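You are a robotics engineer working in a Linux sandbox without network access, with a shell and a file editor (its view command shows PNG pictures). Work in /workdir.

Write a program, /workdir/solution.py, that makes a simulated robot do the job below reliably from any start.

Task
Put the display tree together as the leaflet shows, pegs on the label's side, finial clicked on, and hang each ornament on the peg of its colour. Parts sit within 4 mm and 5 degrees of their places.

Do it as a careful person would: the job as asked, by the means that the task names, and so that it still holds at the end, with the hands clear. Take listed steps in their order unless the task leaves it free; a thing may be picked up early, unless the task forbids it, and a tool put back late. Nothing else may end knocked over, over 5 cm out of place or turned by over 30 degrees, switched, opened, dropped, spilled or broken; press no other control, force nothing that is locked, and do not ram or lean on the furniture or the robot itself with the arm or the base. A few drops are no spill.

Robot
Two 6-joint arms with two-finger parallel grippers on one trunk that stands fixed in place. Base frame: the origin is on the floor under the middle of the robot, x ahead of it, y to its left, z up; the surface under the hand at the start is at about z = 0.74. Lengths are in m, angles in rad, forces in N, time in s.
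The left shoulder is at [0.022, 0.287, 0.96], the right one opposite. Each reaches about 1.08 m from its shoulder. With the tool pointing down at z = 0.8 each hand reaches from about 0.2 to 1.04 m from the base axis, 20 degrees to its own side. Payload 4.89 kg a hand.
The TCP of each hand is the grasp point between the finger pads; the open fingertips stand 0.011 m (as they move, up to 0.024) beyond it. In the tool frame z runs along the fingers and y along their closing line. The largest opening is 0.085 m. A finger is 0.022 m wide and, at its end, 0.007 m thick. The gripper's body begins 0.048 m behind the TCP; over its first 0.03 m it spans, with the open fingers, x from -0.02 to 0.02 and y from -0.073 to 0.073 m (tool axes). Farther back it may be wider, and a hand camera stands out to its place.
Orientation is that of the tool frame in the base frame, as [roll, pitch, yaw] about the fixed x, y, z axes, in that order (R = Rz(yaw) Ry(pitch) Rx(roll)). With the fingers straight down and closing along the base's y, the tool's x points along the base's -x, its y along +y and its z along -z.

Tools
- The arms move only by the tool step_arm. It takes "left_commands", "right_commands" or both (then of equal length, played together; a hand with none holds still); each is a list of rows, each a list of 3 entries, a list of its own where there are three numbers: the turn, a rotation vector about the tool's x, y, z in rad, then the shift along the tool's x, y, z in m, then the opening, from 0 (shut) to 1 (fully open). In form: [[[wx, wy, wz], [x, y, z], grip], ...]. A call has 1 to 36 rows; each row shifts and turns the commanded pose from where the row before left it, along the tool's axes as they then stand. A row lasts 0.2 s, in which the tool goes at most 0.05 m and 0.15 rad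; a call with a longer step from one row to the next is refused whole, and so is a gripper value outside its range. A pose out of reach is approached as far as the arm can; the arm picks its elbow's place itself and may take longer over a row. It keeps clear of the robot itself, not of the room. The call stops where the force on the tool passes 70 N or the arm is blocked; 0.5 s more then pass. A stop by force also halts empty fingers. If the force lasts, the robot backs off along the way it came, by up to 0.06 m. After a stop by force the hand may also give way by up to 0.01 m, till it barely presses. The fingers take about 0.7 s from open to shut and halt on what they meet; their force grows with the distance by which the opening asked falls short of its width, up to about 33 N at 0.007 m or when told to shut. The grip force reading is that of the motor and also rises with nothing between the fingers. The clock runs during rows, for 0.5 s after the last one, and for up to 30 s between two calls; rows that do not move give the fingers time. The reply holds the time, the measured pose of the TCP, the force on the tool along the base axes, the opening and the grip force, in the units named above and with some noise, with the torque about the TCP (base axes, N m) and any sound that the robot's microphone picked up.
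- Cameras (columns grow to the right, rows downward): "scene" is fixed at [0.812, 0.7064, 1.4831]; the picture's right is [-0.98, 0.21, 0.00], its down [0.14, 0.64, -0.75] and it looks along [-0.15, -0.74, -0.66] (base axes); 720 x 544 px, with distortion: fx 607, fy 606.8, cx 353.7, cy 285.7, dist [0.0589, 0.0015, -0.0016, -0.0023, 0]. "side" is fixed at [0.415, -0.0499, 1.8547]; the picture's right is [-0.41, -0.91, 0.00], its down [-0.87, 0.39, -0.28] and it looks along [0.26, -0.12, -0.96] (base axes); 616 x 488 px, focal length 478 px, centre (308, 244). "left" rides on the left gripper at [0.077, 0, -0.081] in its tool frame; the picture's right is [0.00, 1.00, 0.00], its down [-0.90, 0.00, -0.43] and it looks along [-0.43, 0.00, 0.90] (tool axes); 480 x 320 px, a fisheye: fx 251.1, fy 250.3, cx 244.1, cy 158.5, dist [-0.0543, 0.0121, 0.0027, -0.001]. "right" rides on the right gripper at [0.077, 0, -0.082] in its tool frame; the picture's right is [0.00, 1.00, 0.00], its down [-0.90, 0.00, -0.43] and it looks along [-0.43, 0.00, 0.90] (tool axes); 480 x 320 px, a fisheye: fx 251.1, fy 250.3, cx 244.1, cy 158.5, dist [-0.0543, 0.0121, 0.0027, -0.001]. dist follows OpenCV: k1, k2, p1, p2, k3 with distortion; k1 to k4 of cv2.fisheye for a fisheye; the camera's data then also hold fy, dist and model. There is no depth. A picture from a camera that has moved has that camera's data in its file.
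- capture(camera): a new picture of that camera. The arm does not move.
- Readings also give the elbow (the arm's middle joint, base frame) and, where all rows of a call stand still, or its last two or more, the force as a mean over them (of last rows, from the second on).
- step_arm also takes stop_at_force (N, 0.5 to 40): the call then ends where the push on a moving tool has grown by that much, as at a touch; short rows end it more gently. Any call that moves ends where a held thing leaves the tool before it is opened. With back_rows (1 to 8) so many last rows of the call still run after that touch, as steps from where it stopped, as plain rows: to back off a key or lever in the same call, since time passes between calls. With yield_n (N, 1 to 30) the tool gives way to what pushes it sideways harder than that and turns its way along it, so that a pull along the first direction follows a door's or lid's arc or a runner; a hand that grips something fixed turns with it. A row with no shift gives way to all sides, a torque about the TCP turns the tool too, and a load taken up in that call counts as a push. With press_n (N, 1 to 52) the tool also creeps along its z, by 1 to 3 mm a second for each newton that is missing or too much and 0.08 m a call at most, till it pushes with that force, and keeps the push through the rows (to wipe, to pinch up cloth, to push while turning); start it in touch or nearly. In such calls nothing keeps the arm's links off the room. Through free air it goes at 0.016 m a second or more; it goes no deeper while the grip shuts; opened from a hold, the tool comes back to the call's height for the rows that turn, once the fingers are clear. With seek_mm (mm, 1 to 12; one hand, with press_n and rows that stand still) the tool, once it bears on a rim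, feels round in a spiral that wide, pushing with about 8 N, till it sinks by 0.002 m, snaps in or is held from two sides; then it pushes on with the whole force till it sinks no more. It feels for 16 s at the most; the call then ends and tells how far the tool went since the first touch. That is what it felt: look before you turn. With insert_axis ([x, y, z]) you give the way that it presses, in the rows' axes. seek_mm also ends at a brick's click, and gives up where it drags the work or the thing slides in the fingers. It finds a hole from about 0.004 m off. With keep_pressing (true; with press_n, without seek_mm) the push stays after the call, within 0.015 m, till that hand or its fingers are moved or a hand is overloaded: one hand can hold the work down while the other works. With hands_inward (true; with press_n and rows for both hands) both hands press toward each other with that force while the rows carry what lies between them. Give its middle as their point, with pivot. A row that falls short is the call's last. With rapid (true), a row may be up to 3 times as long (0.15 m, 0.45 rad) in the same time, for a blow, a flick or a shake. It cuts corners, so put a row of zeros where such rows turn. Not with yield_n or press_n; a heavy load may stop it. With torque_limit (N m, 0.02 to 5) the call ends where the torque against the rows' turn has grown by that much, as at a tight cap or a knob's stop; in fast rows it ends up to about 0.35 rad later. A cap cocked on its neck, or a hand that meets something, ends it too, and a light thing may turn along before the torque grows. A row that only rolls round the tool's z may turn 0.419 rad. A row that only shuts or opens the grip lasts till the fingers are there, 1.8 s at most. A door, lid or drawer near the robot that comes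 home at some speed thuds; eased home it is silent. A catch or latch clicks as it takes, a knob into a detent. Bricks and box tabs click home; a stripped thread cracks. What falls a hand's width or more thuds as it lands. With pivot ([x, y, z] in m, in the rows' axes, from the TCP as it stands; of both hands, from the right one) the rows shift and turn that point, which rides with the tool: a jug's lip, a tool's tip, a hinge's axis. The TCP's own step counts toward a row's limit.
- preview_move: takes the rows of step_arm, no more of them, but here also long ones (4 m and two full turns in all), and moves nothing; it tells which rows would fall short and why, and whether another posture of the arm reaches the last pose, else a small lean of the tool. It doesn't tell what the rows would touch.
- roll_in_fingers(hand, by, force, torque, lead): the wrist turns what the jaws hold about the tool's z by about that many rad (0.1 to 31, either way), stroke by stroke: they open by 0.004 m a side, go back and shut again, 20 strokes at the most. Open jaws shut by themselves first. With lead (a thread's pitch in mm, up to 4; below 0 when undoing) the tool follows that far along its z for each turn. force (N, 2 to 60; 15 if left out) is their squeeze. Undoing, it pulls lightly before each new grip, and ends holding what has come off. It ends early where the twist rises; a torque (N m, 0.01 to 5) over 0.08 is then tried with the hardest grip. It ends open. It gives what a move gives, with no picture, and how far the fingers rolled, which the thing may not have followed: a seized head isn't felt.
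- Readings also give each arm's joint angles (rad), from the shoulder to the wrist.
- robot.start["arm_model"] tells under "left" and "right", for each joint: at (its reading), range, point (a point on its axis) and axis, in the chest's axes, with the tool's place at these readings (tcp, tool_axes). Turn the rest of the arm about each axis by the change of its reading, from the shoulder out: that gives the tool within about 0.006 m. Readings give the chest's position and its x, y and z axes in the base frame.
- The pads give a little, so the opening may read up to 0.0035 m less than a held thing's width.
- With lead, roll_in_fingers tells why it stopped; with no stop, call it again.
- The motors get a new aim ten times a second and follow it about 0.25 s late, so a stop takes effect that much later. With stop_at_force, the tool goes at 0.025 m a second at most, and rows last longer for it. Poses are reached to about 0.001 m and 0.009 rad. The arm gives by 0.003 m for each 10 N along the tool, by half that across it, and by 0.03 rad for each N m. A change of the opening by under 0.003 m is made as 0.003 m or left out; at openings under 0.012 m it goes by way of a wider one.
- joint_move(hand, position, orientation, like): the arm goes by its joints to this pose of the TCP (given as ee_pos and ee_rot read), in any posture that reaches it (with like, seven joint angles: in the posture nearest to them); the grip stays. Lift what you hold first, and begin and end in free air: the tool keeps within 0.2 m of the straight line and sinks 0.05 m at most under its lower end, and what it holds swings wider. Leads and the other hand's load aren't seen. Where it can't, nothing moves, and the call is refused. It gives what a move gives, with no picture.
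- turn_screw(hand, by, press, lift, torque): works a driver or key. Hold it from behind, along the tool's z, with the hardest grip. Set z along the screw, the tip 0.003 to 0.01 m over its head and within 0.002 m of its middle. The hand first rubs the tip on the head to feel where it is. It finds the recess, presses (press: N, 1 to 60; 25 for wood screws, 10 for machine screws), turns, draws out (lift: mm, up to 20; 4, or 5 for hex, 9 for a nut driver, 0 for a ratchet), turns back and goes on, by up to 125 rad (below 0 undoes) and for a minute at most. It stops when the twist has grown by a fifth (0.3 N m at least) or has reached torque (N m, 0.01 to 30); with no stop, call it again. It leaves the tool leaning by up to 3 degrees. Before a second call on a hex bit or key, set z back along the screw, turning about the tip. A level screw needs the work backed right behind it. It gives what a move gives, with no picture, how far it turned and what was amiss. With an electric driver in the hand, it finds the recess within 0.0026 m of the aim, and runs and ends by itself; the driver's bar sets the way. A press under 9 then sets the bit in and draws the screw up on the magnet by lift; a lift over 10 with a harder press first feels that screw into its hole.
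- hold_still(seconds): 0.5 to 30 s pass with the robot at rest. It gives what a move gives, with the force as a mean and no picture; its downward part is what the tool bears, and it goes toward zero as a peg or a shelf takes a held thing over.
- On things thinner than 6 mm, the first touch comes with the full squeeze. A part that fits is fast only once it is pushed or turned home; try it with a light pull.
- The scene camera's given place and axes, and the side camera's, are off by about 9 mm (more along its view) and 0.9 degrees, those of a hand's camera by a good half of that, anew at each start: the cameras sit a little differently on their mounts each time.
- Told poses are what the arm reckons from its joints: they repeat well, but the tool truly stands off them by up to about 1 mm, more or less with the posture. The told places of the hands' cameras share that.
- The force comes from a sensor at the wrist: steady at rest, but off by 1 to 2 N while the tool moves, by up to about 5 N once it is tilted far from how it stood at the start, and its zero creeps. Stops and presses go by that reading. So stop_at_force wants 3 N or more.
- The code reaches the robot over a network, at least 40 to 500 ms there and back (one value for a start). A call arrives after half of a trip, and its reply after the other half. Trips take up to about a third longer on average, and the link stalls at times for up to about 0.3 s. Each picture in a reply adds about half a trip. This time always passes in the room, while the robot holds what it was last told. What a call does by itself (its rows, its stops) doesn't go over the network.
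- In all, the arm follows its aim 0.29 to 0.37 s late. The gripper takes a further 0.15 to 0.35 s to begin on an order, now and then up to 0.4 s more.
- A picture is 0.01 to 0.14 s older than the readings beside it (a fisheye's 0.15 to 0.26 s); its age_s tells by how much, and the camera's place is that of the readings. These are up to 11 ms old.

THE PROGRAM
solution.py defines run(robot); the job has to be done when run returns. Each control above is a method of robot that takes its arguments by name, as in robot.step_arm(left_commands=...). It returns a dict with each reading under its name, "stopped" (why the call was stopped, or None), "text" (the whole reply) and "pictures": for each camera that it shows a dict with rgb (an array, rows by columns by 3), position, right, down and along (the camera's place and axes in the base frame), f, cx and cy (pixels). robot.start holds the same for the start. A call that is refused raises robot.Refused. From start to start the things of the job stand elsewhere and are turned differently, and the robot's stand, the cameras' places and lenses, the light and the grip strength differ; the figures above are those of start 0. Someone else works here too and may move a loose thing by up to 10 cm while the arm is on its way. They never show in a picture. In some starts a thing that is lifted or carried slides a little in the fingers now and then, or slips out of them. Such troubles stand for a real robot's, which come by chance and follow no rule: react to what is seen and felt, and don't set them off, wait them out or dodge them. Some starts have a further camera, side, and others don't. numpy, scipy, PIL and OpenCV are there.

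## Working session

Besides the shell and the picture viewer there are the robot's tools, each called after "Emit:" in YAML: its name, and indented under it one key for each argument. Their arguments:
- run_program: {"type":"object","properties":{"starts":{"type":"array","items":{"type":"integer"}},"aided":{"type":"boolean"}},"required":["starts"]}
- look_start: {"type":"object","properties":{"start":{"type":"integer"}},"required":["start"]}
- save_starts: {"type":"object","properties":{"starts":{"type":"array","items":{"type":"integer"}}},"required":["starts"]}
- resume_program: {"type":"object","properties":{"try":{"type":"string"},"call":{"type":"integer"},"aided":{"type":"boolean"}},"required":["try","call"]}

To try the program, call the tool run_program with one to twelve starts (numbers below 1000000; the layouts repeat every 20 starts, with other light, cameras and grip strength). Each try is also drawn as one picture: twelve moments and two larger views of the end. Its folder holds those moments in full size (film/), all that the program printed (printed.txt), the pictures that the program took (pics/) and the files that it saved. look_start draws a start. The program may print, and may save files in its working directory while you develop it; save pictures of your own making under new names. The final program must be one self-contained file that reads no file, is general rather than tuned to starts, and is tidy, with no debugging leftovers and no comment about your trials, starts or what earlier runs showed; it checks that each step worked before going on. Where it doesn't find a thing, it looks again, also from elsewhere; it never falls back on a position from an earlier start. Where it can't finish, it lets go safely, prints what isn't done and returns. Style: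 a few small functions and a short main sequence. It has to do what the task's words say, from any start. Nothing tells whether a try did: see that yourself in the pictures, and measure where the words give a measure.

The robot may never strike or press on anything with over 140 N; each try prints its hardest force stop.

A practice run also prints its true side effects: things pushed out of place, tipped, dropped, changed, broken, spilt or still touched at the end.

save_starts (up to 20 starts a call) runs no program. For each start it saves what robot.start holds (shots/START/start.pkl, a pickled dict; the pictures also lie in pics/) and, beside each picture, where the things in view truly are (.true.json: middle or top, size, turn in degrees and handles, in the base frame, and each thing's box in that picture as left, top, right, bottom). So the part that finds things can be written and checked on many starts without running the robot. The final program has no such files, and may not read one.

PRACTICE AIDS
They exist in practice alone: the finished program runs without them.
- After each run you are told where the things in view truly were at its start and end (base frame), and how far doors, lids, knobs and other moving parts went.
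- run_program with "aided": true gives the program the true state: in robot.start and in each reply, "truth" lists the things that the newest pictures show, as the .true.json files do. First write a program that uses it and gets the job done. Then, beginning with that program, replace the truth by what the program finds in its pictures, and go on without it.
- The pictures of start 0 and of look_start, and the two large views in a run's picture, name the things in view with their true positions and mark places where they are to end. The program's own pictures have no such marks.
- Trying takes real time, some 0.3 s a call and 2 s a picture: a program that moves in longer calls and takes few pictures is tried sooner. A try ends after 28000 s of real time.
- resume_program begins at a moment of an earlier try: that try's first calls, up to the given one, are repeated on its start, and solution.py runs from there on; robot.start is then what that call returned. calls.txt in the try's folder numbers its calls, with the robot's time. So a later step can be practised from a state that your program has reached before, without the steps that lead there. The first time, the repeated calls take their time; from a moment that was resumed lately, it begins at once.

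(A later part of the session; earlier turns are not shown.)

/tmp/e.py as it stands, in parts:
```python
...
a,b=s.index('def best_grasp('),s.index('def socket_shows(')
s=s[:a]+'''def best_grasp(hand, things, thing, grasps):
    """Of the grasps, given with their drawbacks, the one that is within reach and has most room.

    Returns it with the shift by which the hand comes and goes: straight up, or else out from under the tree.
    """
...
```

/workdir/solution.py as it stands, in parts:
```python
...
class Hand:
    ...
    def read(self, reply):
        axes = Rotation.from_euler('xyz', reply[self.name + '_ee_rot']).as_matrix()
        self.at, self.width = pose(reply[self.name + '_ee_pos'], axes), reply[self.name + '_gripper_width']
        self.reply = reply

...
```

Emit:
run_program:
  starts: [128,129,130,131,132,133,134,135,138,144,145,141]
  aided: false

```text
start 128: the program ran to its end; ended at 898 s after 319 calls; force stops 0; side effects: none; picture: runs/037_start128/film.png
truly, at the start (base frame, m): tree foot middle [0.784, -0.123, 0.755], turned 2.0 degrees; stepped mast middle [0.669, 0.167, 0.755], turned -90.0 degrees; red ornament middle [0.56, -0.43, 0.749], turned -96.0 degrees; orange ornament middle [0.641, -0.468, 0.749], turned 91.0 degrees; yellow ornament middle [0.568, -0.35, 0.749], turned -92.0 degrees; green ornament middle [0.668, -0.321, 0.749], turned -98.0 degrees; long peg arm middle [0.585, 0.139, 0.753], turned -90.0 degrees; blue ornament middle [0.576, -0.271, 0.749], turned -97.0 degrees; purple ornament middle [0.552, -0.509, 0.749], turned -92.0 degrees; pink ornament middle [0.744, -0.471, 0.748], turned 114.0 degrees; short peg arm middle [0.511, 0.139, 0.753], turned -90.0 degrees; gold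 finial middle [0.668, 0.009, 0.761], turned 90.0 degrees; ornament tray middle [0.616, -0.396, 0.744], turned -96.0 degrees; stick tray middle [0.588, 0.139, 0.744], turned -90.0 degrees; yellow fabric paint middle [0.61, 0.4, 0.779], turned -60.0 degrees
truly, at the end (base frame, m): tree foot middle [0.784, -0.123, 0.755], turned 2.0 degrees; stepped mast middle [0.784, -0.123, 0.86], turned -178.0 degrees; red ornament middle [0.656, -0.156, 0.834], turned 11.0 degrees; orange ornament middle [0.742, -0.152, 0.834], turned 4.0 degrees; yellow ornament middle [0.828, -0.148, 0.834], turned 7.0 degrees; green ornament middle [0.914, -0.144, 0.834], turned 3.0 degrees; long peg arm middle [0.784, -0.138, 0.861], turned 2.0 degrees; blue ornament middle [0.699, -0.155, 0.923], turned 10.0 degrees; purple ornament middle [0.785, -0.149, 0.923], turned 3.0 degrees; pink ornament middle [0.871, -0.146, 0.923], turned 0.0 degrees; short peg arm middle [0.785, -0.139, 0.951], turned 2.0 degrees; gold finial middle [0.784, -0.123, 0.975], turned 75.0 degrees; fabric paint caddy middle [0.525, 0.47, 0.753], turned -90.0 degrees; yellow fabric paint middle [0.61, 0.4, 0.779], turned -60.0 degrees; pink fabric paint middle [0.61, 0.465, 0.779], turned -75.0 degrees; orange fabric paint middle [0.61, 0.53, 0.779], turned -90.0 degrees
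Trying again: the short arm is no longer there
The tree is done.

start 129: the program ran to its end; ended at 947 s after 385 calls; force stops 0; side effects: none; picture: runs/037_start129/film.png
truly, at the start (base frame, m): tree foot middle [0.764, -0.154, 0.755], turned -90.0 degrees; stepped mast middle [0.68, 0.147, 0.755], turned -88.0 degrees; red ornament middle [0.565, -0.476, 0.749], turned -87.0 degrees; orange ornament middle [0.685, -0.426, 0.749], turned -106.0 degrees; yellow ornament middle [0.56, -0.395, 0.749], turned -83.0 degrees; green ornament middle [0.655, -0.351, 0.749], turned -89.0 degrees; long peg arm middle [0.598, 0.116, 0.753], turned -88.0 degrees; blue ornament middle [0.556, -0.316, 0.749], turned -88.0 degrees; purple ornament middle [0.57, -0.555, 0.749], turned -83.0 degrees; pink ornament middle [0.701, -0.528, 0.749], turned -149.0 degrees; short peg arm middle [0.524, 0.113, 0.753], turned -88.0 degrees; gold finial middle [0.767, -0.02, 0.756], turned -70.0 degrees; stick tray middle [0.601, 0.116, 0.744], turned -88.0 degrees; ornament tray middle [0.615, -0.433, 0.744], turned -87.0 degrees; yellow fabric paint middle [0.61, 0.35, 0.779], turned -60.0 degrees
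truly, at the end (base frame, m): tree foot middle [0.68, -0.137, 0.755], turned 1.0 degrees; stepped mast middle [0.68, -0.138, 0.86], turned -179.0 degrees; red ornament middle [0.552, -0.166, 0.834], turned 9.0 degrees; orange ornament middle [0.638, -0.166, 0.834], turned 11.0 degrees; yellow ornament middle [0.724, -0.164, 0.834], turned 1.0 degrees; green ornament middle [0.81, -0.163, 0.834], turned 3.0 degrees; long peg arm middle [0.68, -0.153, 0.861], turned 1.0 degrees; blue ornament middle [0.595, -0.168, 0.923], turned 7.0 degrees; purple ornament middle [0.681, -0.165, 0.923], turned 6.0 degrees; pink ornament middle [0.767, -0.163, 0.923], turned 9.0 degrees; short peg arm middle [0.681, -0.154, 0.951], turned 1.0 degrees; gold finial middle [0.68, -0.138, 0.975], turned -70.0 degrees; fabric paint caddy middle [0.525, 0.42, 0.753], turned -90.0 degrees; pink fabric paint middle [0.61, 0.415, 0.779], turned -75.0 degrees; orange fabric paint middle [0.61, 0.48, 0.779], turned -90.0 degrees; yellow fabric paint middle [0.61, 0.35, 0.779], turned -60.0 degrees
The tree is done.

start 130: the program ran to its end; ended at 1000 s after 364 calls; force stops 0; side effects: none; picture: runs/037_start130/film.png
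truly, at the start (base frame, m): tree foot middle [0.823, -0.149, 0.755], turned -89.0 degrees; stepped mast middle [0.717, 0.149, 0.755], turned -89.0 degrees; red ornament middle [0.569, -0.474, 0.749], turned -90.0 degrees; orange ornament middle [0.671, -0.372, 0.749], turned -127.0 degrees; yellow ornament middle [0.569, -0.394, 0.749], turned -86.0 degrees; green ornament middle [0.797, -0.496, 0.744], turned 149.0 degrees; long peg arm middle [0.635, 0.119, 0.753], turned -89.0 degrees; blue ornament middle [0.57, -0.315, 0.749], turned -91.0 degrees; purple ornament middle [0.569, -0.554, 0.749], turned -87.0 degrees; pink ornament middle [0.652, -0.528, 0.749], turned -2.0 degrees; short peg arm middle [0.561, 0.117, 0.753], turned -89.0 degrees; gold finial middle [0.825, -0.011, 0.756], turned -38.0 degrees; ornament tray middle [0.622, -0.435, 0.744], turned -90.0 degrees; stick tray middle [0.638, 0.119, 0.744], turned -89.0 degrees; yellow fabric paint middle [0.66, 0.35, 0.779], turned -60.0 degrees; pink fabric paint middle [0.66, 0.415, 0.779], turned -75.0 degrees
truly, at the end (base frame, m): tree foot middle [0.759, -0.128, 0.755], turned 1.0 degrees; stepped mast middle [0.759, -0.129, 0.86], turned -179.0 degrees; red ornament middle [0.631, -0.159, 0.834], turned 8.0 degrees; orange ornament middle [0.717, -0.158, 0.834], turned 10.0 degrees; yellow ornament middle [0.803, -0.157, 0.834], turned 7.0 degrees; green ornament middle [0.889, -0.153, 0.833], turned 12.0 degrees; long peg arm middle [0.76, -0.145, 0.861], turned 1.0 degrees; blue ornament middle [0.674, -0.159, 0.924], turned 7.0 degrees; purple ornament middle [0.76, -0.157, 0.924], turned 4.0 degrees; pink ornament middle [0.846, -0.155, 0.923], turned 3.0 degrees; short peg arm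 middle [0.76, -0.145, 0.951], turned 1.0 degrees; gold finial middle [0.759, -0.129, 0.975], turned -38.0 degrees; fabric paint caddy middle [0.575, 0.42, 0.753], turned -90.0 degrees
Trying again: the yellow is no longer there
Trying again: stopped in row 14 (right hand): the held thing left the tool; the commanded pose is now the measured one
The tree is done.

start 131: the program ran to its end; ended at 941 s after 343 calls; force stops 0; side effects: none; picture: runs/037_start131/film.png
truly, at the start (base frame, m): tree foot middle [0.788, -0.038, 0.755], turned 3.0 degrees; stepped mast middle [0.732, 0.238, 0.755], turned -89.0 degrees; red ornament middle [0.624, -0.389, 0.749], turned -75.0 degrees; orange ornament middle [0.703, -0.313, 0.749], turned -167.0 degrees; yellow ornament middle [0.603, -0.311, 0.749], turned -71.0 degrees; green ornament middle [0.721, -0.208, 0.75], turned -58.0 degrees; long peg arm middle [0.649, 0.209, 0.753], turned -89.0 degrees; blue ornament middle [0.583, -0.234, 0.749], turned -76.0 degrees; purple ornament middle [0.644, -0.465, 0.749], turned -71.0 degrees; pink ornament middle [0.739, -0.449, 0.749], turned -62.0 degrees; short peg arm middle [0.575, 0.207, 0.753], turned -89.0 degrees; gold finial middle [0.723, 0.066, 0.761], turned -17.0 degrees; ornament tray middle [0.664, -0.336, 0.744], turned -75.0 degrees; stick tray middle [0.652, 0.209, 0.744], turned -89.0 degrees
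truly, at the end (base frame, m): tree foot middle [0.742, -0.037, 0.755], turned 3.0 degrees; stepped mast middle [0.742, -0.037, 0.86], turned -177.0 degrees; red ornament middle [0.615, -0.072, 0.834], turned 14.0 degrees; orange ornament middle [0.701, -0.066, 0.834], turned 11.0 degrees; yellow ornament middle [0.787, -0.062, 0.834], turned 2.0 degrees; green ornament middle [0.873, -0.057, 0.834], turned -10.0 degrees; long peg arm middle [0.743, -0.052, 0.861], turned 3.0 degrees; blue ornament middle [0.658, -0.069, 0.923], turned -8.0 degrees; purple ornament middle [0.744, -0.065, 0.923], turned 8.0 degrees; pink ornament middle [0.829, -0.06, 0.923], turned 3.0 degrees; short peg arm middle [0.743, -0.053, 0.951], turned 3.0 degrees; gold finial middle [0.742, -0.038, 0.975], turned -17.0 degrees; fabric paint caddy middle [0.575, 0.52, 0.753], turned -90.0 degrees
The tree is done.

start 132: the program ran to its end; ended at 1001 s after 367 calls; force stops 0; side effects: none; picture: runs/037_start132/film.png
truly, at the start (base frame, m): tree foot middle [0.733, -0.077, 0.755], turned 179.0 degrees; stepped mast middle [0.661, 0.232, 0.755], turned -94.0 degrees; red ornament middle [0.492, -0.382, 0.749], turned -96.0 degrees; orange ornament middle [0.593, -0.352, 0.749], turned -99.0 degrees; yellow ornament middle [0.5, -0.301, 0.749], turned -92.0 degrees; green ornament middle [0.618, -0.253, 0.749], turned 143.0 degrees; long peg arm middle [0.576, 0.209, 0.753], turned -93.0 degrees; blue ornament middle [0.508, -0.223, 0.749], turned -97.0 degrees; purple ornament middle [0.485, -0.461, 0.749], turned -92.0 degrees; pink ornament middle [0.709, -0.406, 0.744], turned -163.0 degrees; short peg arm middle [0.502, 0.213, 0.753], turned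 -93.0 degrees; gold finial middle [0.716, -0.186, 0.756], turned -90.0 degrees; stick tray middle [0.58, 0.209, 0.744], turned -93.0 degrees; ornament tray middle [0.548, -0.347, 0.744], turned -96.0 degrees; yellow fabric paint middle [0.56, 0.45, 0.779], turned -60.0 degrees; leaflet middle [0.962, -0.346, 0.873], turned -85.0 degrees
truly, at the end (base frame, m): tree foot middle [0.656, -0.048, 0.755], turned 2.0 degrees; stepped mast middle [0.656, -0.048, 0.86], turned -88.0 degrees; red ornament middle [0.528, -0.08, 0.834], turned 9.0 degrees; orange ornament middle [0.614, -0.077, 0.834], turned 12.0 degrees; yellow ornament middle [0.7, -0.075, 0.834], turned 3.0 degrees; green ornament middle [0.786, -0.07, 0.834], turned 2.0 degrees; long peg arm middle [0.657, -0.063, 0.861], turned 2.0 degrees; blue ornament middle [0.571, -0.079, 0.923], turned 2.0 degrees; purple ornament middle [0.657, -0.074, 0.923], turned 3.0 degrees; pink ornament middle [0.743, -0.071, 0.923], turned 15.0 degrees; short peg arm middle [0.657, -0.064, 0.951], turned 2.0 degrees; gold finial middle [0.656, -0.048, 0.975], turned -90.0 degrees; yellow fabric paint middle [0.56, 0.45, 0.779], turned -60.0 degrees; fabric paint caddy middle [0.475, 0.52, 0.753], turned -90.0 degrees; pink fabric paint middle [0.56, 0.515, 0.779], turned -75.0 degrees; ornament tray middle [0.548, -0.347, 0.744], turned -96.0 degrees
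The tree is done.

start 133: the program ran to its end; ended at 1156 s after 407 calls; force stops 0; side effects: none; picture: runs/037_start133/film.png
truly, at the start (base frame, m): tree foot middle [0.823, -0.094, 0.755], turned -8.0 degrees; stepped mast middle [0.785, 0.199, 0.755], turned -88.0 degrees; red ornament middle [0.67, -0.449, 0.749], turned -90.0 degrees; orange ornament middle [0.782, -0.412, 0.749], turned 14.0 degrees; yellow ornament middle [0.67, -0.369, 0.749], turned -86.0 degrees; green ornament middle [0.808, -0.316, 0.75], turned -123.0 degrees; long peg arm middle [0.703, 0.167, 0.753], turned -87.0 degrees; blue ornament middle [0.67, -0.29, 0.749], turned -91.0 degrees; purple ornament middle [0.67, -0.529, 0.749], turned -86.0 degrees; pink ornament middle [0.791, -0.502, 0.749], turned -99.0 degrees; short peg arm middle [0.629, 0.163, 0.753], turned -87.0 degrees; gold finial middle [0.859, 0.015, 0.756], turned 89.0 degrees; stick tray middle [0.707, 0.167, 0.744], turned -87.0 degrees; ornament tray middle [0.722, -0.409, 0.744], turned -90.0 degrees; yellow fabric paint middle [0.71, 0.4, 0.779], turned -60.0 degrees; pink fabric paint middle [0.71, 0.465, 0.779], turned -75.0 degrees
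truly, at the end (base frame, m): tree foot middle [0.714, -0.088, 0.755], turned 2.0 degrees; stepped mast middle [0.714, -0.088, 0.86], turned -178.0 degrees; red ornament middle [0.587, -0.122, 0.834], turned 4.0 degrees; orange ornament middle [0.673, -0.117, 0.834], turned 5.0 degrees; yellow ornament middle [0.759, -0.115, 0.834], turned 8.0 degrees; green ornament middle [0.844, -0.111, 0.834], turned 14.0 degrees; long peg arm middle [0.715, -0.104, 0.861], turned 2.0 degrees; blue ornament middle [0.629, -0.12, 0.923], turned -10.0 degrees; purple ornament middle [0.715, -0.105, 0.924], turned 1.0 degrees; pink ornament middle [0.801, -0.112, 0.923], turned 2.0 degrees; short peg arm middle [0.715, -0.104, 0.951], turned 2.0 degrees; gold finial middle [0.714, -0.089, 0.975], turned -1.0 degrees
Trying again: the purple has slipped
Trying again: the purple is not to be seen
Trying again: the purple is not to be seen
Trying again: the purple is not to be seen
Trying again: the purple is not to be seen
Trying again: the purple is not to be seen
The tree is done.

start 134: the program ran to its end; ended at 983 s after 381 calls; force stops 0; side effects: none; picture: runs/037_start134/film.png
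truly, at the start (base frame, m): tree foot middle [0.735, -0.054, 0.755], turned 178.0 degrees; stepped mast middle [0.7, 0.254, 0.755], turned -90.0 degrees; red ornament middle [0.563, -0.365, 0.749], turned -90.0 degrees; orange ornament middle [0.667, -0.459, 0.75], turned -151.0 degrees; yellow ornament middle [0.563, -0.284, 0.749], turned -86.0 degrees; green ornament middle [0.688, -0.198, 0.75], turned -79.0 degrees; long peg arm middle [0.616, 0.225, 0.753], turned -90.0 degrees; blue ornament middle [0.563, -0.205, 0.749], turned -91.0 degrees; purple ornament middle [0.563, -0.444, 0.749], turned -86.0 degrees; pink ornament middle [0.758, -0.31, 0.744], turned 1.0 degrees; short peg arm middle [0.542, 0.225, 0.753], turned -90.0 degrees; gold finial middle [0.772, 0.067, 0.756], turned 133.0 degrees; ornament tray middle [0.615, -0.325, 0.744], turned -90.0 degrees; stick tray middle [0.62, 0.225, 0.744], turned -90.0 degrees; yellow fabric paint middle [0.61, 0.45, 0.779], turned -60.0 degrees
truly, at the end (base frame, m): tree foot middle [0.67, -0.029, 0.755], turned -1.0 degrees; stepped mast middle [0.67, -0.029, 0.86], turned -91.0 degrees; red ornament middle [0.54, -0.055, 0.834], turned 9.0 degrees; orange ornament middle [0.626, -0.056, 0.834], turned 9.0 degrees; yellow ornament middle [0.712, -0.057, 0.834], turned 0.0 degrees; green ornament middle [0.798, -0.058, 0.834], turned -1.0 degrees; long peg arm middle [0.67, -0.045, 0.861], turned -1.0 degrees; blue ornament middle [0.584, -0.055, 0.923], turned -5.0 degrees; purple ornament middle [0.67, -0.055, 0.923], turned 7.0 degrees; pink ornament middle [0.756, -0.057, 0.923], turned 3.0 degrees; short peg arm middle [0.67, -0.045, 0.951], turned -1.0 degrees; gold finial middle [0.67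, -0.03, 0.975], turned 133.0 degrees; fabric paint caddy middle [0.525, 0.52, 0.753], turned -90.0 degrees; yellow fabric paint middle [0.61, 0.45, 0.779], turned -60.0 degrees; pink fabric paint middle [0.61, 0.515, 0.779], turned -75.0 degrees
Trying again: the orange is no longer there
The tree is done.

start 135: the program ran to its end; ended at 896 s after 349 calls; force stops 0; side effects: none; picture: runs/037_start135/film.png
truly, at the start (base frame, m): tree foot middle [0.824, -0.051, 0.755], turned -90.0 degrees; stepped mast middle [0.75, 0.253, 0.755], turned -90.0 degrees; red ornament middle [0.582, -0.382, 0.749], turned -95.0 degrees; orange ornament middle [0.704, -0.355, 0.749], turned 126.0 degrees; yellow ornament middle [0.59, -0.302, 0.749], turned -91.0 degrees; green ornament middle [0.699, -0.249, 0.749], turned -139.0 degrees; long peg arm middle [0.666, 0.225, 0.753], turned -90.0 degrees; blue ornament middle [0.597, -0.223, 0.749], turned -96.0 degrees; purple ornament middle [0.575, -0.461, 0.749], turned -92.0 degrees; pink ornament middle [0.7, -0.455, 0.749], turned 75.0 degrees; short peg arm middle [0.593, 0.225, 0.753], turned -90.0 degrees; gold finial middle [0.725, 0.046, 0.756], turned 9.0 degrees; stick tray middle [0.67, 0.225, 0.744], turned -90.0 degrees; ornament tray middle [0.638, -0.347, 0.744], turned -95.0 degrees; yellow fabric paint middle [0.66, 0.45, 0.779], turned -60.0 degrees
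truly, at the end (base frame, m): tree foot middle [0.759, -0.03, 0.755], turned 0.0 degrees; stepped mast middle [0.759, -0.03, 0.86], turned -180.0 degrees; red ornament middle [0.63, -0.056, 0.834], turned 12.0 degrees; orange ornament middle [0.716, -0.059, 0.834], turned 1.0 degrees; yellow ornament middle [0.802, -0.058, 0.834], turned -2.0 degrees; green ornament middle [0.888, -0.056, 0.834], turned 0.0 degrees; long peg arm middle [0.759, -0.046, 0.861], turned 0.0 degrees; blue ornament middle [0.673, -0.058, 0.923], turned 4.0 degrees; purple ornament middle [0.759, -0.059, 0.923], turned 3.0 degrees; pink ornament middle [0.845, -0.057, 0.923], turned -2.0 degrees; short peg arm middle [0.759, -0.046, 0.951], turned 0.0 degrees; gold finial middle [0.759, -0.031, 0.975], turned 9.0 degrees; fabric paint caddy middle [0.575, 0.52, 0.753], turned -90.0 degrees
The tree is done.

start 138: the program ran to its end; ended at 865 s after 341 calls; force stops 0; side effects: none; picture: runs/037_start138/film.png
truly, at the start (base frame, m): tree foot middle [0.865, -0.1, 0.755], turned -90.0 degrees; stepped mast middle [0.782, 0.196, 0.755], turned -92.0 degrees; red ornament middle [0.65, -0.45, 0.749], turned -89.0 degrees; orange ornament middle [0.865, -0.446, 0.744], turned -152.0 degrees; yellow ornament middle [0.65, -0.369, 0.749], turned -86.0 degrees; green ornament middle [0.863, -0.316, 0.744], turned -164.0 degrees; long peg arm middle [0.698, 0.17, 0.753], turned -92.0 degrees; blue ornament middle [0.649, -0.29, 0.749], turned -91.0 degrees; purple ornament middle [0.651, -0.529, 0.749], turned -86.0 degrees; pink ornament middle [0.748, -0.49, 0.749], turned -93.0 degrees; short peg arm middle [0.624, 0.173, 0.753], turned -92.0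 degrees; gold finial middle [0.777, 0.038, 0.761], turned 88.0 degrees; stick tray middle [0.701, 0.17, 0.744], turned -92.0 degrees; ornament tray middle [0.703, -0.41, 0.744], turned -89.0 degrees; yellow fabric paint middle [0.71, 0.4, 0.779], turned -60.0 degrees
truly, at the end (base frame, m): tree foot middle [0.779, -0.081, 0.755], turned 0.0 degrees; stepped mast middle [0.779, -0.082, 0.86], turned 180.0 degrees; red ornament middle [0.65, -0.11, 0.834], turned 5.0 degrees; orange ornament middle [0.736, -0.111, 0.834], turned 10.0 degrees; yellow ornament middle [0.822, -0.11, 0.833], turned 0.0 degrees; green ornament middle [0.908, -0.11, 0.833], turned 5.0 degrees; long peg arm middle [0.779, -0.098, 0.861], turned 0.0 degrees; blue ornament middle [0.693, -0.11, 0.923], turned 2.0 degrees; purple ornament middle [0.779, -0.109, 0.923], turned 6.0 degrees; pink ornament middle [0.865, -0.11, 0.923], turned 3.0 degrees; short peg arm middle [0.779, -0.098, 0.951], turned 0.0 degrees; gold finial middle [0.779, -0.082, 0.975], turned 73.0 degrees
The tree is done.

start 144: the program ran to its end; ended at 852 s after 337 calls; force stops 0; side effects: none; picture: runs/037_start144/film.png
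truly, at the start (base frame, m): tree foot middle [0.868, -0.104, 0.755], turned -91.0 degrees; stepped mast middle [0.804, 0.197, 0.755], turned -89.0 degrees; red ornament middle [0.653, -0.443, 0.749], turned -87.0 degrees; orange ornament middle [0.756, -0.512, 0.749], turned 178.0 degrees; yellow ornament middle [0.649, -0.362, 0.749], turned -83.0 degrees; green ornament middle [0.736, -0.287, 0.749], turned 40.0 degrees; long peg arm middle [0.721, 0.167, 0.753], turned -89.0 degrees; blue ornament middle [0.645, -0.283, 0.749], turned -88.0 degrees; purple ornament middle [0.657, -0.522, 0.749], turned -83.0 degrees; pink ornament middle [0.844, -0.471, 0.748], turned 120.0 degrees; short peg arm middle [0.647, 0.167, 0.753], turned -89.0 degrees; gold finial middle [0.758, -0.044, 0.756], turned 166.0 degrees; ornament tray middle [0.703, -0.4, 0.744], turned -87.0 degrees; stick tray middle [0.724, 0.168, 0.744], turned -89.0 degrees; yellow fabric paint middle [0.71, 0.4, 0.779], turned -60.0 degrees
truly, at the end (base frame, m): tree foot middle [0.772, -0.085, 0.755], turned -1.0 degrees; stepped mast middle [0.772, -0.085, 0.86], turned 178.0 degrees; red ornament middle [0.642, -0.112, 0.834], turned 8.0 degrees; orange ornament middle [0.728, -0.111, 0.833], turned -1.0 degrees; yellow ornament middle [0.814, -0.114, 0.833], turned 0.0 degrees; green ornament middle [0.9, -0.116, 0.833], turned -1.0 degrees; long peg arm middle [0.771, -0.101, 0.861], turned -2.0 degrees; blue ornament middle [0.645, -0.283, 0.749], turned -88.0 degrees; purple ornament middle [0.657, -0.522, 0.749], turned -83.0 degrees; pink ornament middle [0.844, -0.471, 0.748], turned 120.0 degrees; short peg arm middle [0.729, 0.214, 0.774], turned -87.0 degrees; gold finial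 middle [0.804, 0.046, 0.761], turned 167.0 degrees
Trying again: stopped in row 5 (left hand): the held thing left the tool; the commanded pose is now the measured one
Trying again: the green is no longer there
Trying again: stopped in row 5 (left hand): the held thing left the tool; the commanded pose is now the measured one
Trying again: stopped in row 6 (left hand): the held thing left the tool; the commanded pose is now the measured one
Trying again: the short arm is no longer there
Trying again: the short arm is no longer there
Trying again: the short arm is not to be seen
Trying again: the short arm is no longer there
Not on the tree: short arm, pink, purple, blue, finial

start 145: the program ran to its end; ended at 926 s after 372 calls; force stops 0; side effects: none; picture: runs/037_start145/film.png
truly, at the start (base frame, m): tree foot middle [0.935, -0.055, 0.755], turned -97.0 degrees; stepped mast middle [0.805, 0.189, 0.755], turned -89.0 degrees; red ornament middle [0.663, -0.415, 0.749], turned -90.0 degrees; orange ornament middle [0.752, -0.343, 0.749], turned 66.0 degrees; yellow ornament middle [0.663, -0.334, 0.749], turned -86.0 degrees; green ornament middle [0.858, -0.457, 0.744], turned -168.0 degrees; long peg arm middle [0.722, 0.159, 0.753], turned -89.0 degrees; blue ornament middle [0.663, -0.255, 0.749], turned -91.0 degrees; purple ornament middle [0.663, -0.494, 0.749], turned -86.0 degrees; pink ornament middle [0.852, -0.277, 0.748], turned 118.0 degrees; short peg arm middle [0.648, 0.158, 0.753], turned -89.0 degrees; gold finial middle [0.775, -0.123, 0.756], turned -179.0 degrees; ornament tray middle [0.715, -0.375, 0.744], turned -90.0 degrees; stick tray middle [0.726, 0.159, 0.744], turned -89.0 degrees
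truly, at the end (base frame, m): tree foot middle [0.782, -0.097, 0.755], turned 2.0 degrees; stepped mast middle [0.782, -0.097, 0.86], turned -88.0 degrees; red ornament middle [0.654, -0.131, 0.834], turned 0.0 degrees; orange ornament middle [0.74, -0.126, 0.834], turned 10.0 degrees; yellow ornament middle [0.826, -0.124, 0.834], turned 8.0 degrees; green ornament middle [0.912, -0.12, 0.834], turned 3.0 degrees; long peg arm middle [0.783, -0.113, 0.861], turned 2.0 degrees; blue ornament middle [0.697, -0.128, 0.923], turned 5.0 degrees; purple ornament middle [0.783, -0.126, 0.923], turned 6.0 degrees; pink ornament middle [0.869, -0.124, 0.923], turned 6.0 degrees; short peg arm middle [0.782, -0.113, 0.951], turned 2.0 degrees; gold finial middle [0.782, -0.098, 0.975], turned -179.0 degrees
The tree is done.

start 141: the program ran to its end; ended at 893 s after 328 calls; force stops 0; side effects: none; picture: runs/037_start141/film.png
truly, at the start (base frame, m): tree foot middle [0.846, 0.052, 0.755], turned -96.0 degrees; stepped mast middle [0.7, 0.254, 0.755], turned -90.0 degrees; red ornament middle [0.546, -0.387, 0.749], turned -86.0 degrees; orange ornament middle [0.75, -0.197, 0.744], turned -5.0 degrees; yellow ornament middle [0.54, -0.306, 0.749], turned -82.0 degrees; green ornament middle [0.63, -0.227, 0.749], turned 136.0 degrees; long peg arm middle [0.616, 0.225, 0.753], turned -90.0 degrees; blue ornament middle [0.533, -0.227, 0.749], turned -87.0 degrees; purple ornament middle [0.552, -0.466, 0.749], turned -82.0 degrees; pink ornament middle [0.766, -0.403, 0.744], turned -105.0 degrees; short peg arm middle [0.542, 0.225, 0.753], turned -90.0 degrees; gold finial middle [0.7, 0.095, 0.761], turned 90.0 degrees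; ornament tray middle [0.595, -0.343, 0.744], turned -86.0 degrees; stick tray middle [0.62, 0.225, 0.744], turned -90.0 degrees; yellow fabric paint middle [0.61, 0.45, 0.779], turned -60.0 degrees; pink fabric paint middle [0.61, 0.515, 0.779], turned -75.0 degrees
truly, at the end (base frame, m): tree foot middle [0.708, -0.03, 0.755], turned 5.0 degrees; stepped mast middle [0.708, -0.03, 0.86], turned -175.0 degrees; red ornament middle [0.582, -0.069, 0.834], turned 11.0 degrees; orange ornament middle [0.667, -0.061, 0.834], turned 16.0 degrees; yellow ornament middle [0.753, -0.053, 0.834], turned 5.0 degrees; green ornament middle [0.839, -0.046, 0.834], turned 5.0 degrees; long peg arm middle [0.709, -0.045, 0.861], turned 5.0 degrees; blue ornament middle [0.625, -0.068, 0.924], turned -7.0 degrees; purple ornament middle [0.711, -0.058, 0.924], turned 5.0 degrees; pink ornament middle [0.796, -0.048, 0.924], turned 18.0 degrees; short peg arm middle [0.71, -0.046, 0.951], turned 5.0 degrees; gold finial middle [0.708, -0.03, 0.975], turned 90.0 degrees; fabric paint caddy middle [0.525, 0.52, 0.753], turned -90.0 degrees; yellow fabric paint middle [0.61, 0.45, 0.779], turned -60.0 degrees; pink fabric paint middle [0.61, 0.515, 0.779], turned -75.0 degrees
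The tree is done.
```

```bash
cd /workdir && cp solution.py dev/solution_037.py; python3 - <<'E'
import glob,re
n=0
for d in sorted(glob.glob('runs/0[23]*_*')):
    if d[5:8] in ('033','034','028'): continue
    try: L=open(d+'/log.txt').read().split('\n')
    except: continue
    n+=1; step='';prev=''
    for l in L:
        if l.startswith('=='): step=l[3:]
        if 'left the tool' in l or 'has slipped' in l or 'has moved in' in l or 'has slid' in l: print(d[5:],step,'|',prev[:30],'|',l[:32],re.findall(r'row \d+',l),'thud' in l)
        if l[:5].strip().isdigit(): prev=l
print(n)
E
ls runs/037_start144/pics | grep png | tail -22 | tr '\n' ' '
```

```text
023_start25 hang green |   353 r [866.3 -444.0 766.5|-1 |   354 r [865.3 -443.6 801.9|-166 ['row 3'] False
023_start30 hang purple |   785 r [561.6 -545.9 770.6|-1 |   786 r [561.9 -545.6 806.9|-106 ['row 4'] False
023_start33 hang pink |   735 r [791.9 -496.1 806.6|21 |   737 r [718.4 -278.8 837.6|37.8 ['row 9'] False
023_start33 hang purple |   829 r [664.1 -520.4 772.1|-1 |   830 r [663.1 -520.2 808.5|-106 ['row 3'] False
024_start25 look_over long arm |  1080 r [860.7 -442.0 806.7|62 |  1084 r [828.5 -427.6 1020.0|120 ['row 17'] True
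024_start42 hang pink |   708 r [657.6 -434.6 807.1|-9 |   711 r [641.4 -378.7 1018.4|-12 ['row 14'] True
024_start56 mount_arm short arm |   531 l [709.2 253.1 771.3|-90 |   532 l [709.0 253.0 811.4|-90.2 ['row 4'] False
025_start67 clear_finial finial |    94 l [685.1 65.8 790.5|-90. |    95 l [659.4 30.5 807.2|-89.9  ['row 3'] False
025_start68 mount_arm long arm |   136 l [599.8 166.2 771.6|-89 |   138 l [600.3 166.1 811.9|-89.7 ['row 4'] False
027_start25 hang green |   433 r [863.5 -433.2 764.2|62 |   434 r [863.6 -433.8 801.6|62.0 ['row 3'] False
029_start47 mount_arm short arm |   643 l [557.7 201.1 811.5|-90 |   645 l [613.8 246.4 886.2|-90.4 ['row 5'] False
029_start47 step finial |  1304 l [666.5 93.0 800.4|-90. | !! the finial has moved in the f [] False
029_start47 step finial |  1407 l [659.0 -29.6 1011.2|-9 | !! the finial has moved in the f [] False
029_start47 step finial |  1454 l [658.8 -29.3 1011.6|-9 | !! the finial has moved in the f [] False
030_start25 hang green |   424 r [868.9 -481.8 757.2|28 |   426 r [870.8 -478.9 765.3|28.4 ['row 4'] False
031_start44 hang orange |   454 r [763.3 -496.7 806.4|-1 |   457 r [736.6 -410.7 809.2|169. ['row 12'] False
032_start105 hang purple |   778 r [664.7 -487.9 808.7|33 |   786 r [763.7 -191.1 939.1|130. ['row 4'] False
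035_start105 mount_arm short arm |   656 l [662.9 183.1 770.6|-89 |   657 l [663.3 184.0 830.2|-89.0 ['row 5'] False
035_start105 mount_arm short arm |   697 l [658.0 193.0 770.2|-84 |   698 l [657.4 193.5 830.0|-85.0 ['row 5'] False
81
328_left.png 330_left.png 332_left.png 337_left.png 339_left.png 342_left.png 344_left.png 346_left.png 348_left.png 353_left.png 355_left.png 358_left.png 360_left.png 362_left.png 364_left.png 366_left.png 368_left.png 370_left.png 374_left.png 376_left.png 378_left.png 381_left.png 
```

```bash
cd /workdir && python3 - <<'E'
import cv2,numpy as np,glob
fs=sorted(glob.glob('runs/037_start144/pics/*_left.png'))
fs=[f for f in fs if int(f.split('/')[-1][:3])>245]
print([f.split('/')[-1][:3] for f in fs])
ims=[]
for f in fs[:20]:
    im=cv2.imread(f); cv2.putText(im,f.split('/')[-1][:3],(4,14),0,.5,(0,255,255)); ims.append(im)
ims=ims[4:20]
cv2.imwrite('view/a.png',np.vstack([np.hstack(ims[i:i+4]) for i in range(0,16,4)]))
E
```

```text
['289', '292', '294', '296', '298', '308', '310', '312', '314', '316', '326', '328', '330', '332', '337', '339', '342', '344', '346', '348', '353', '355', '358', '360', '362', '364', '366', '368', '370', '374', '376', '378', '381']
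```

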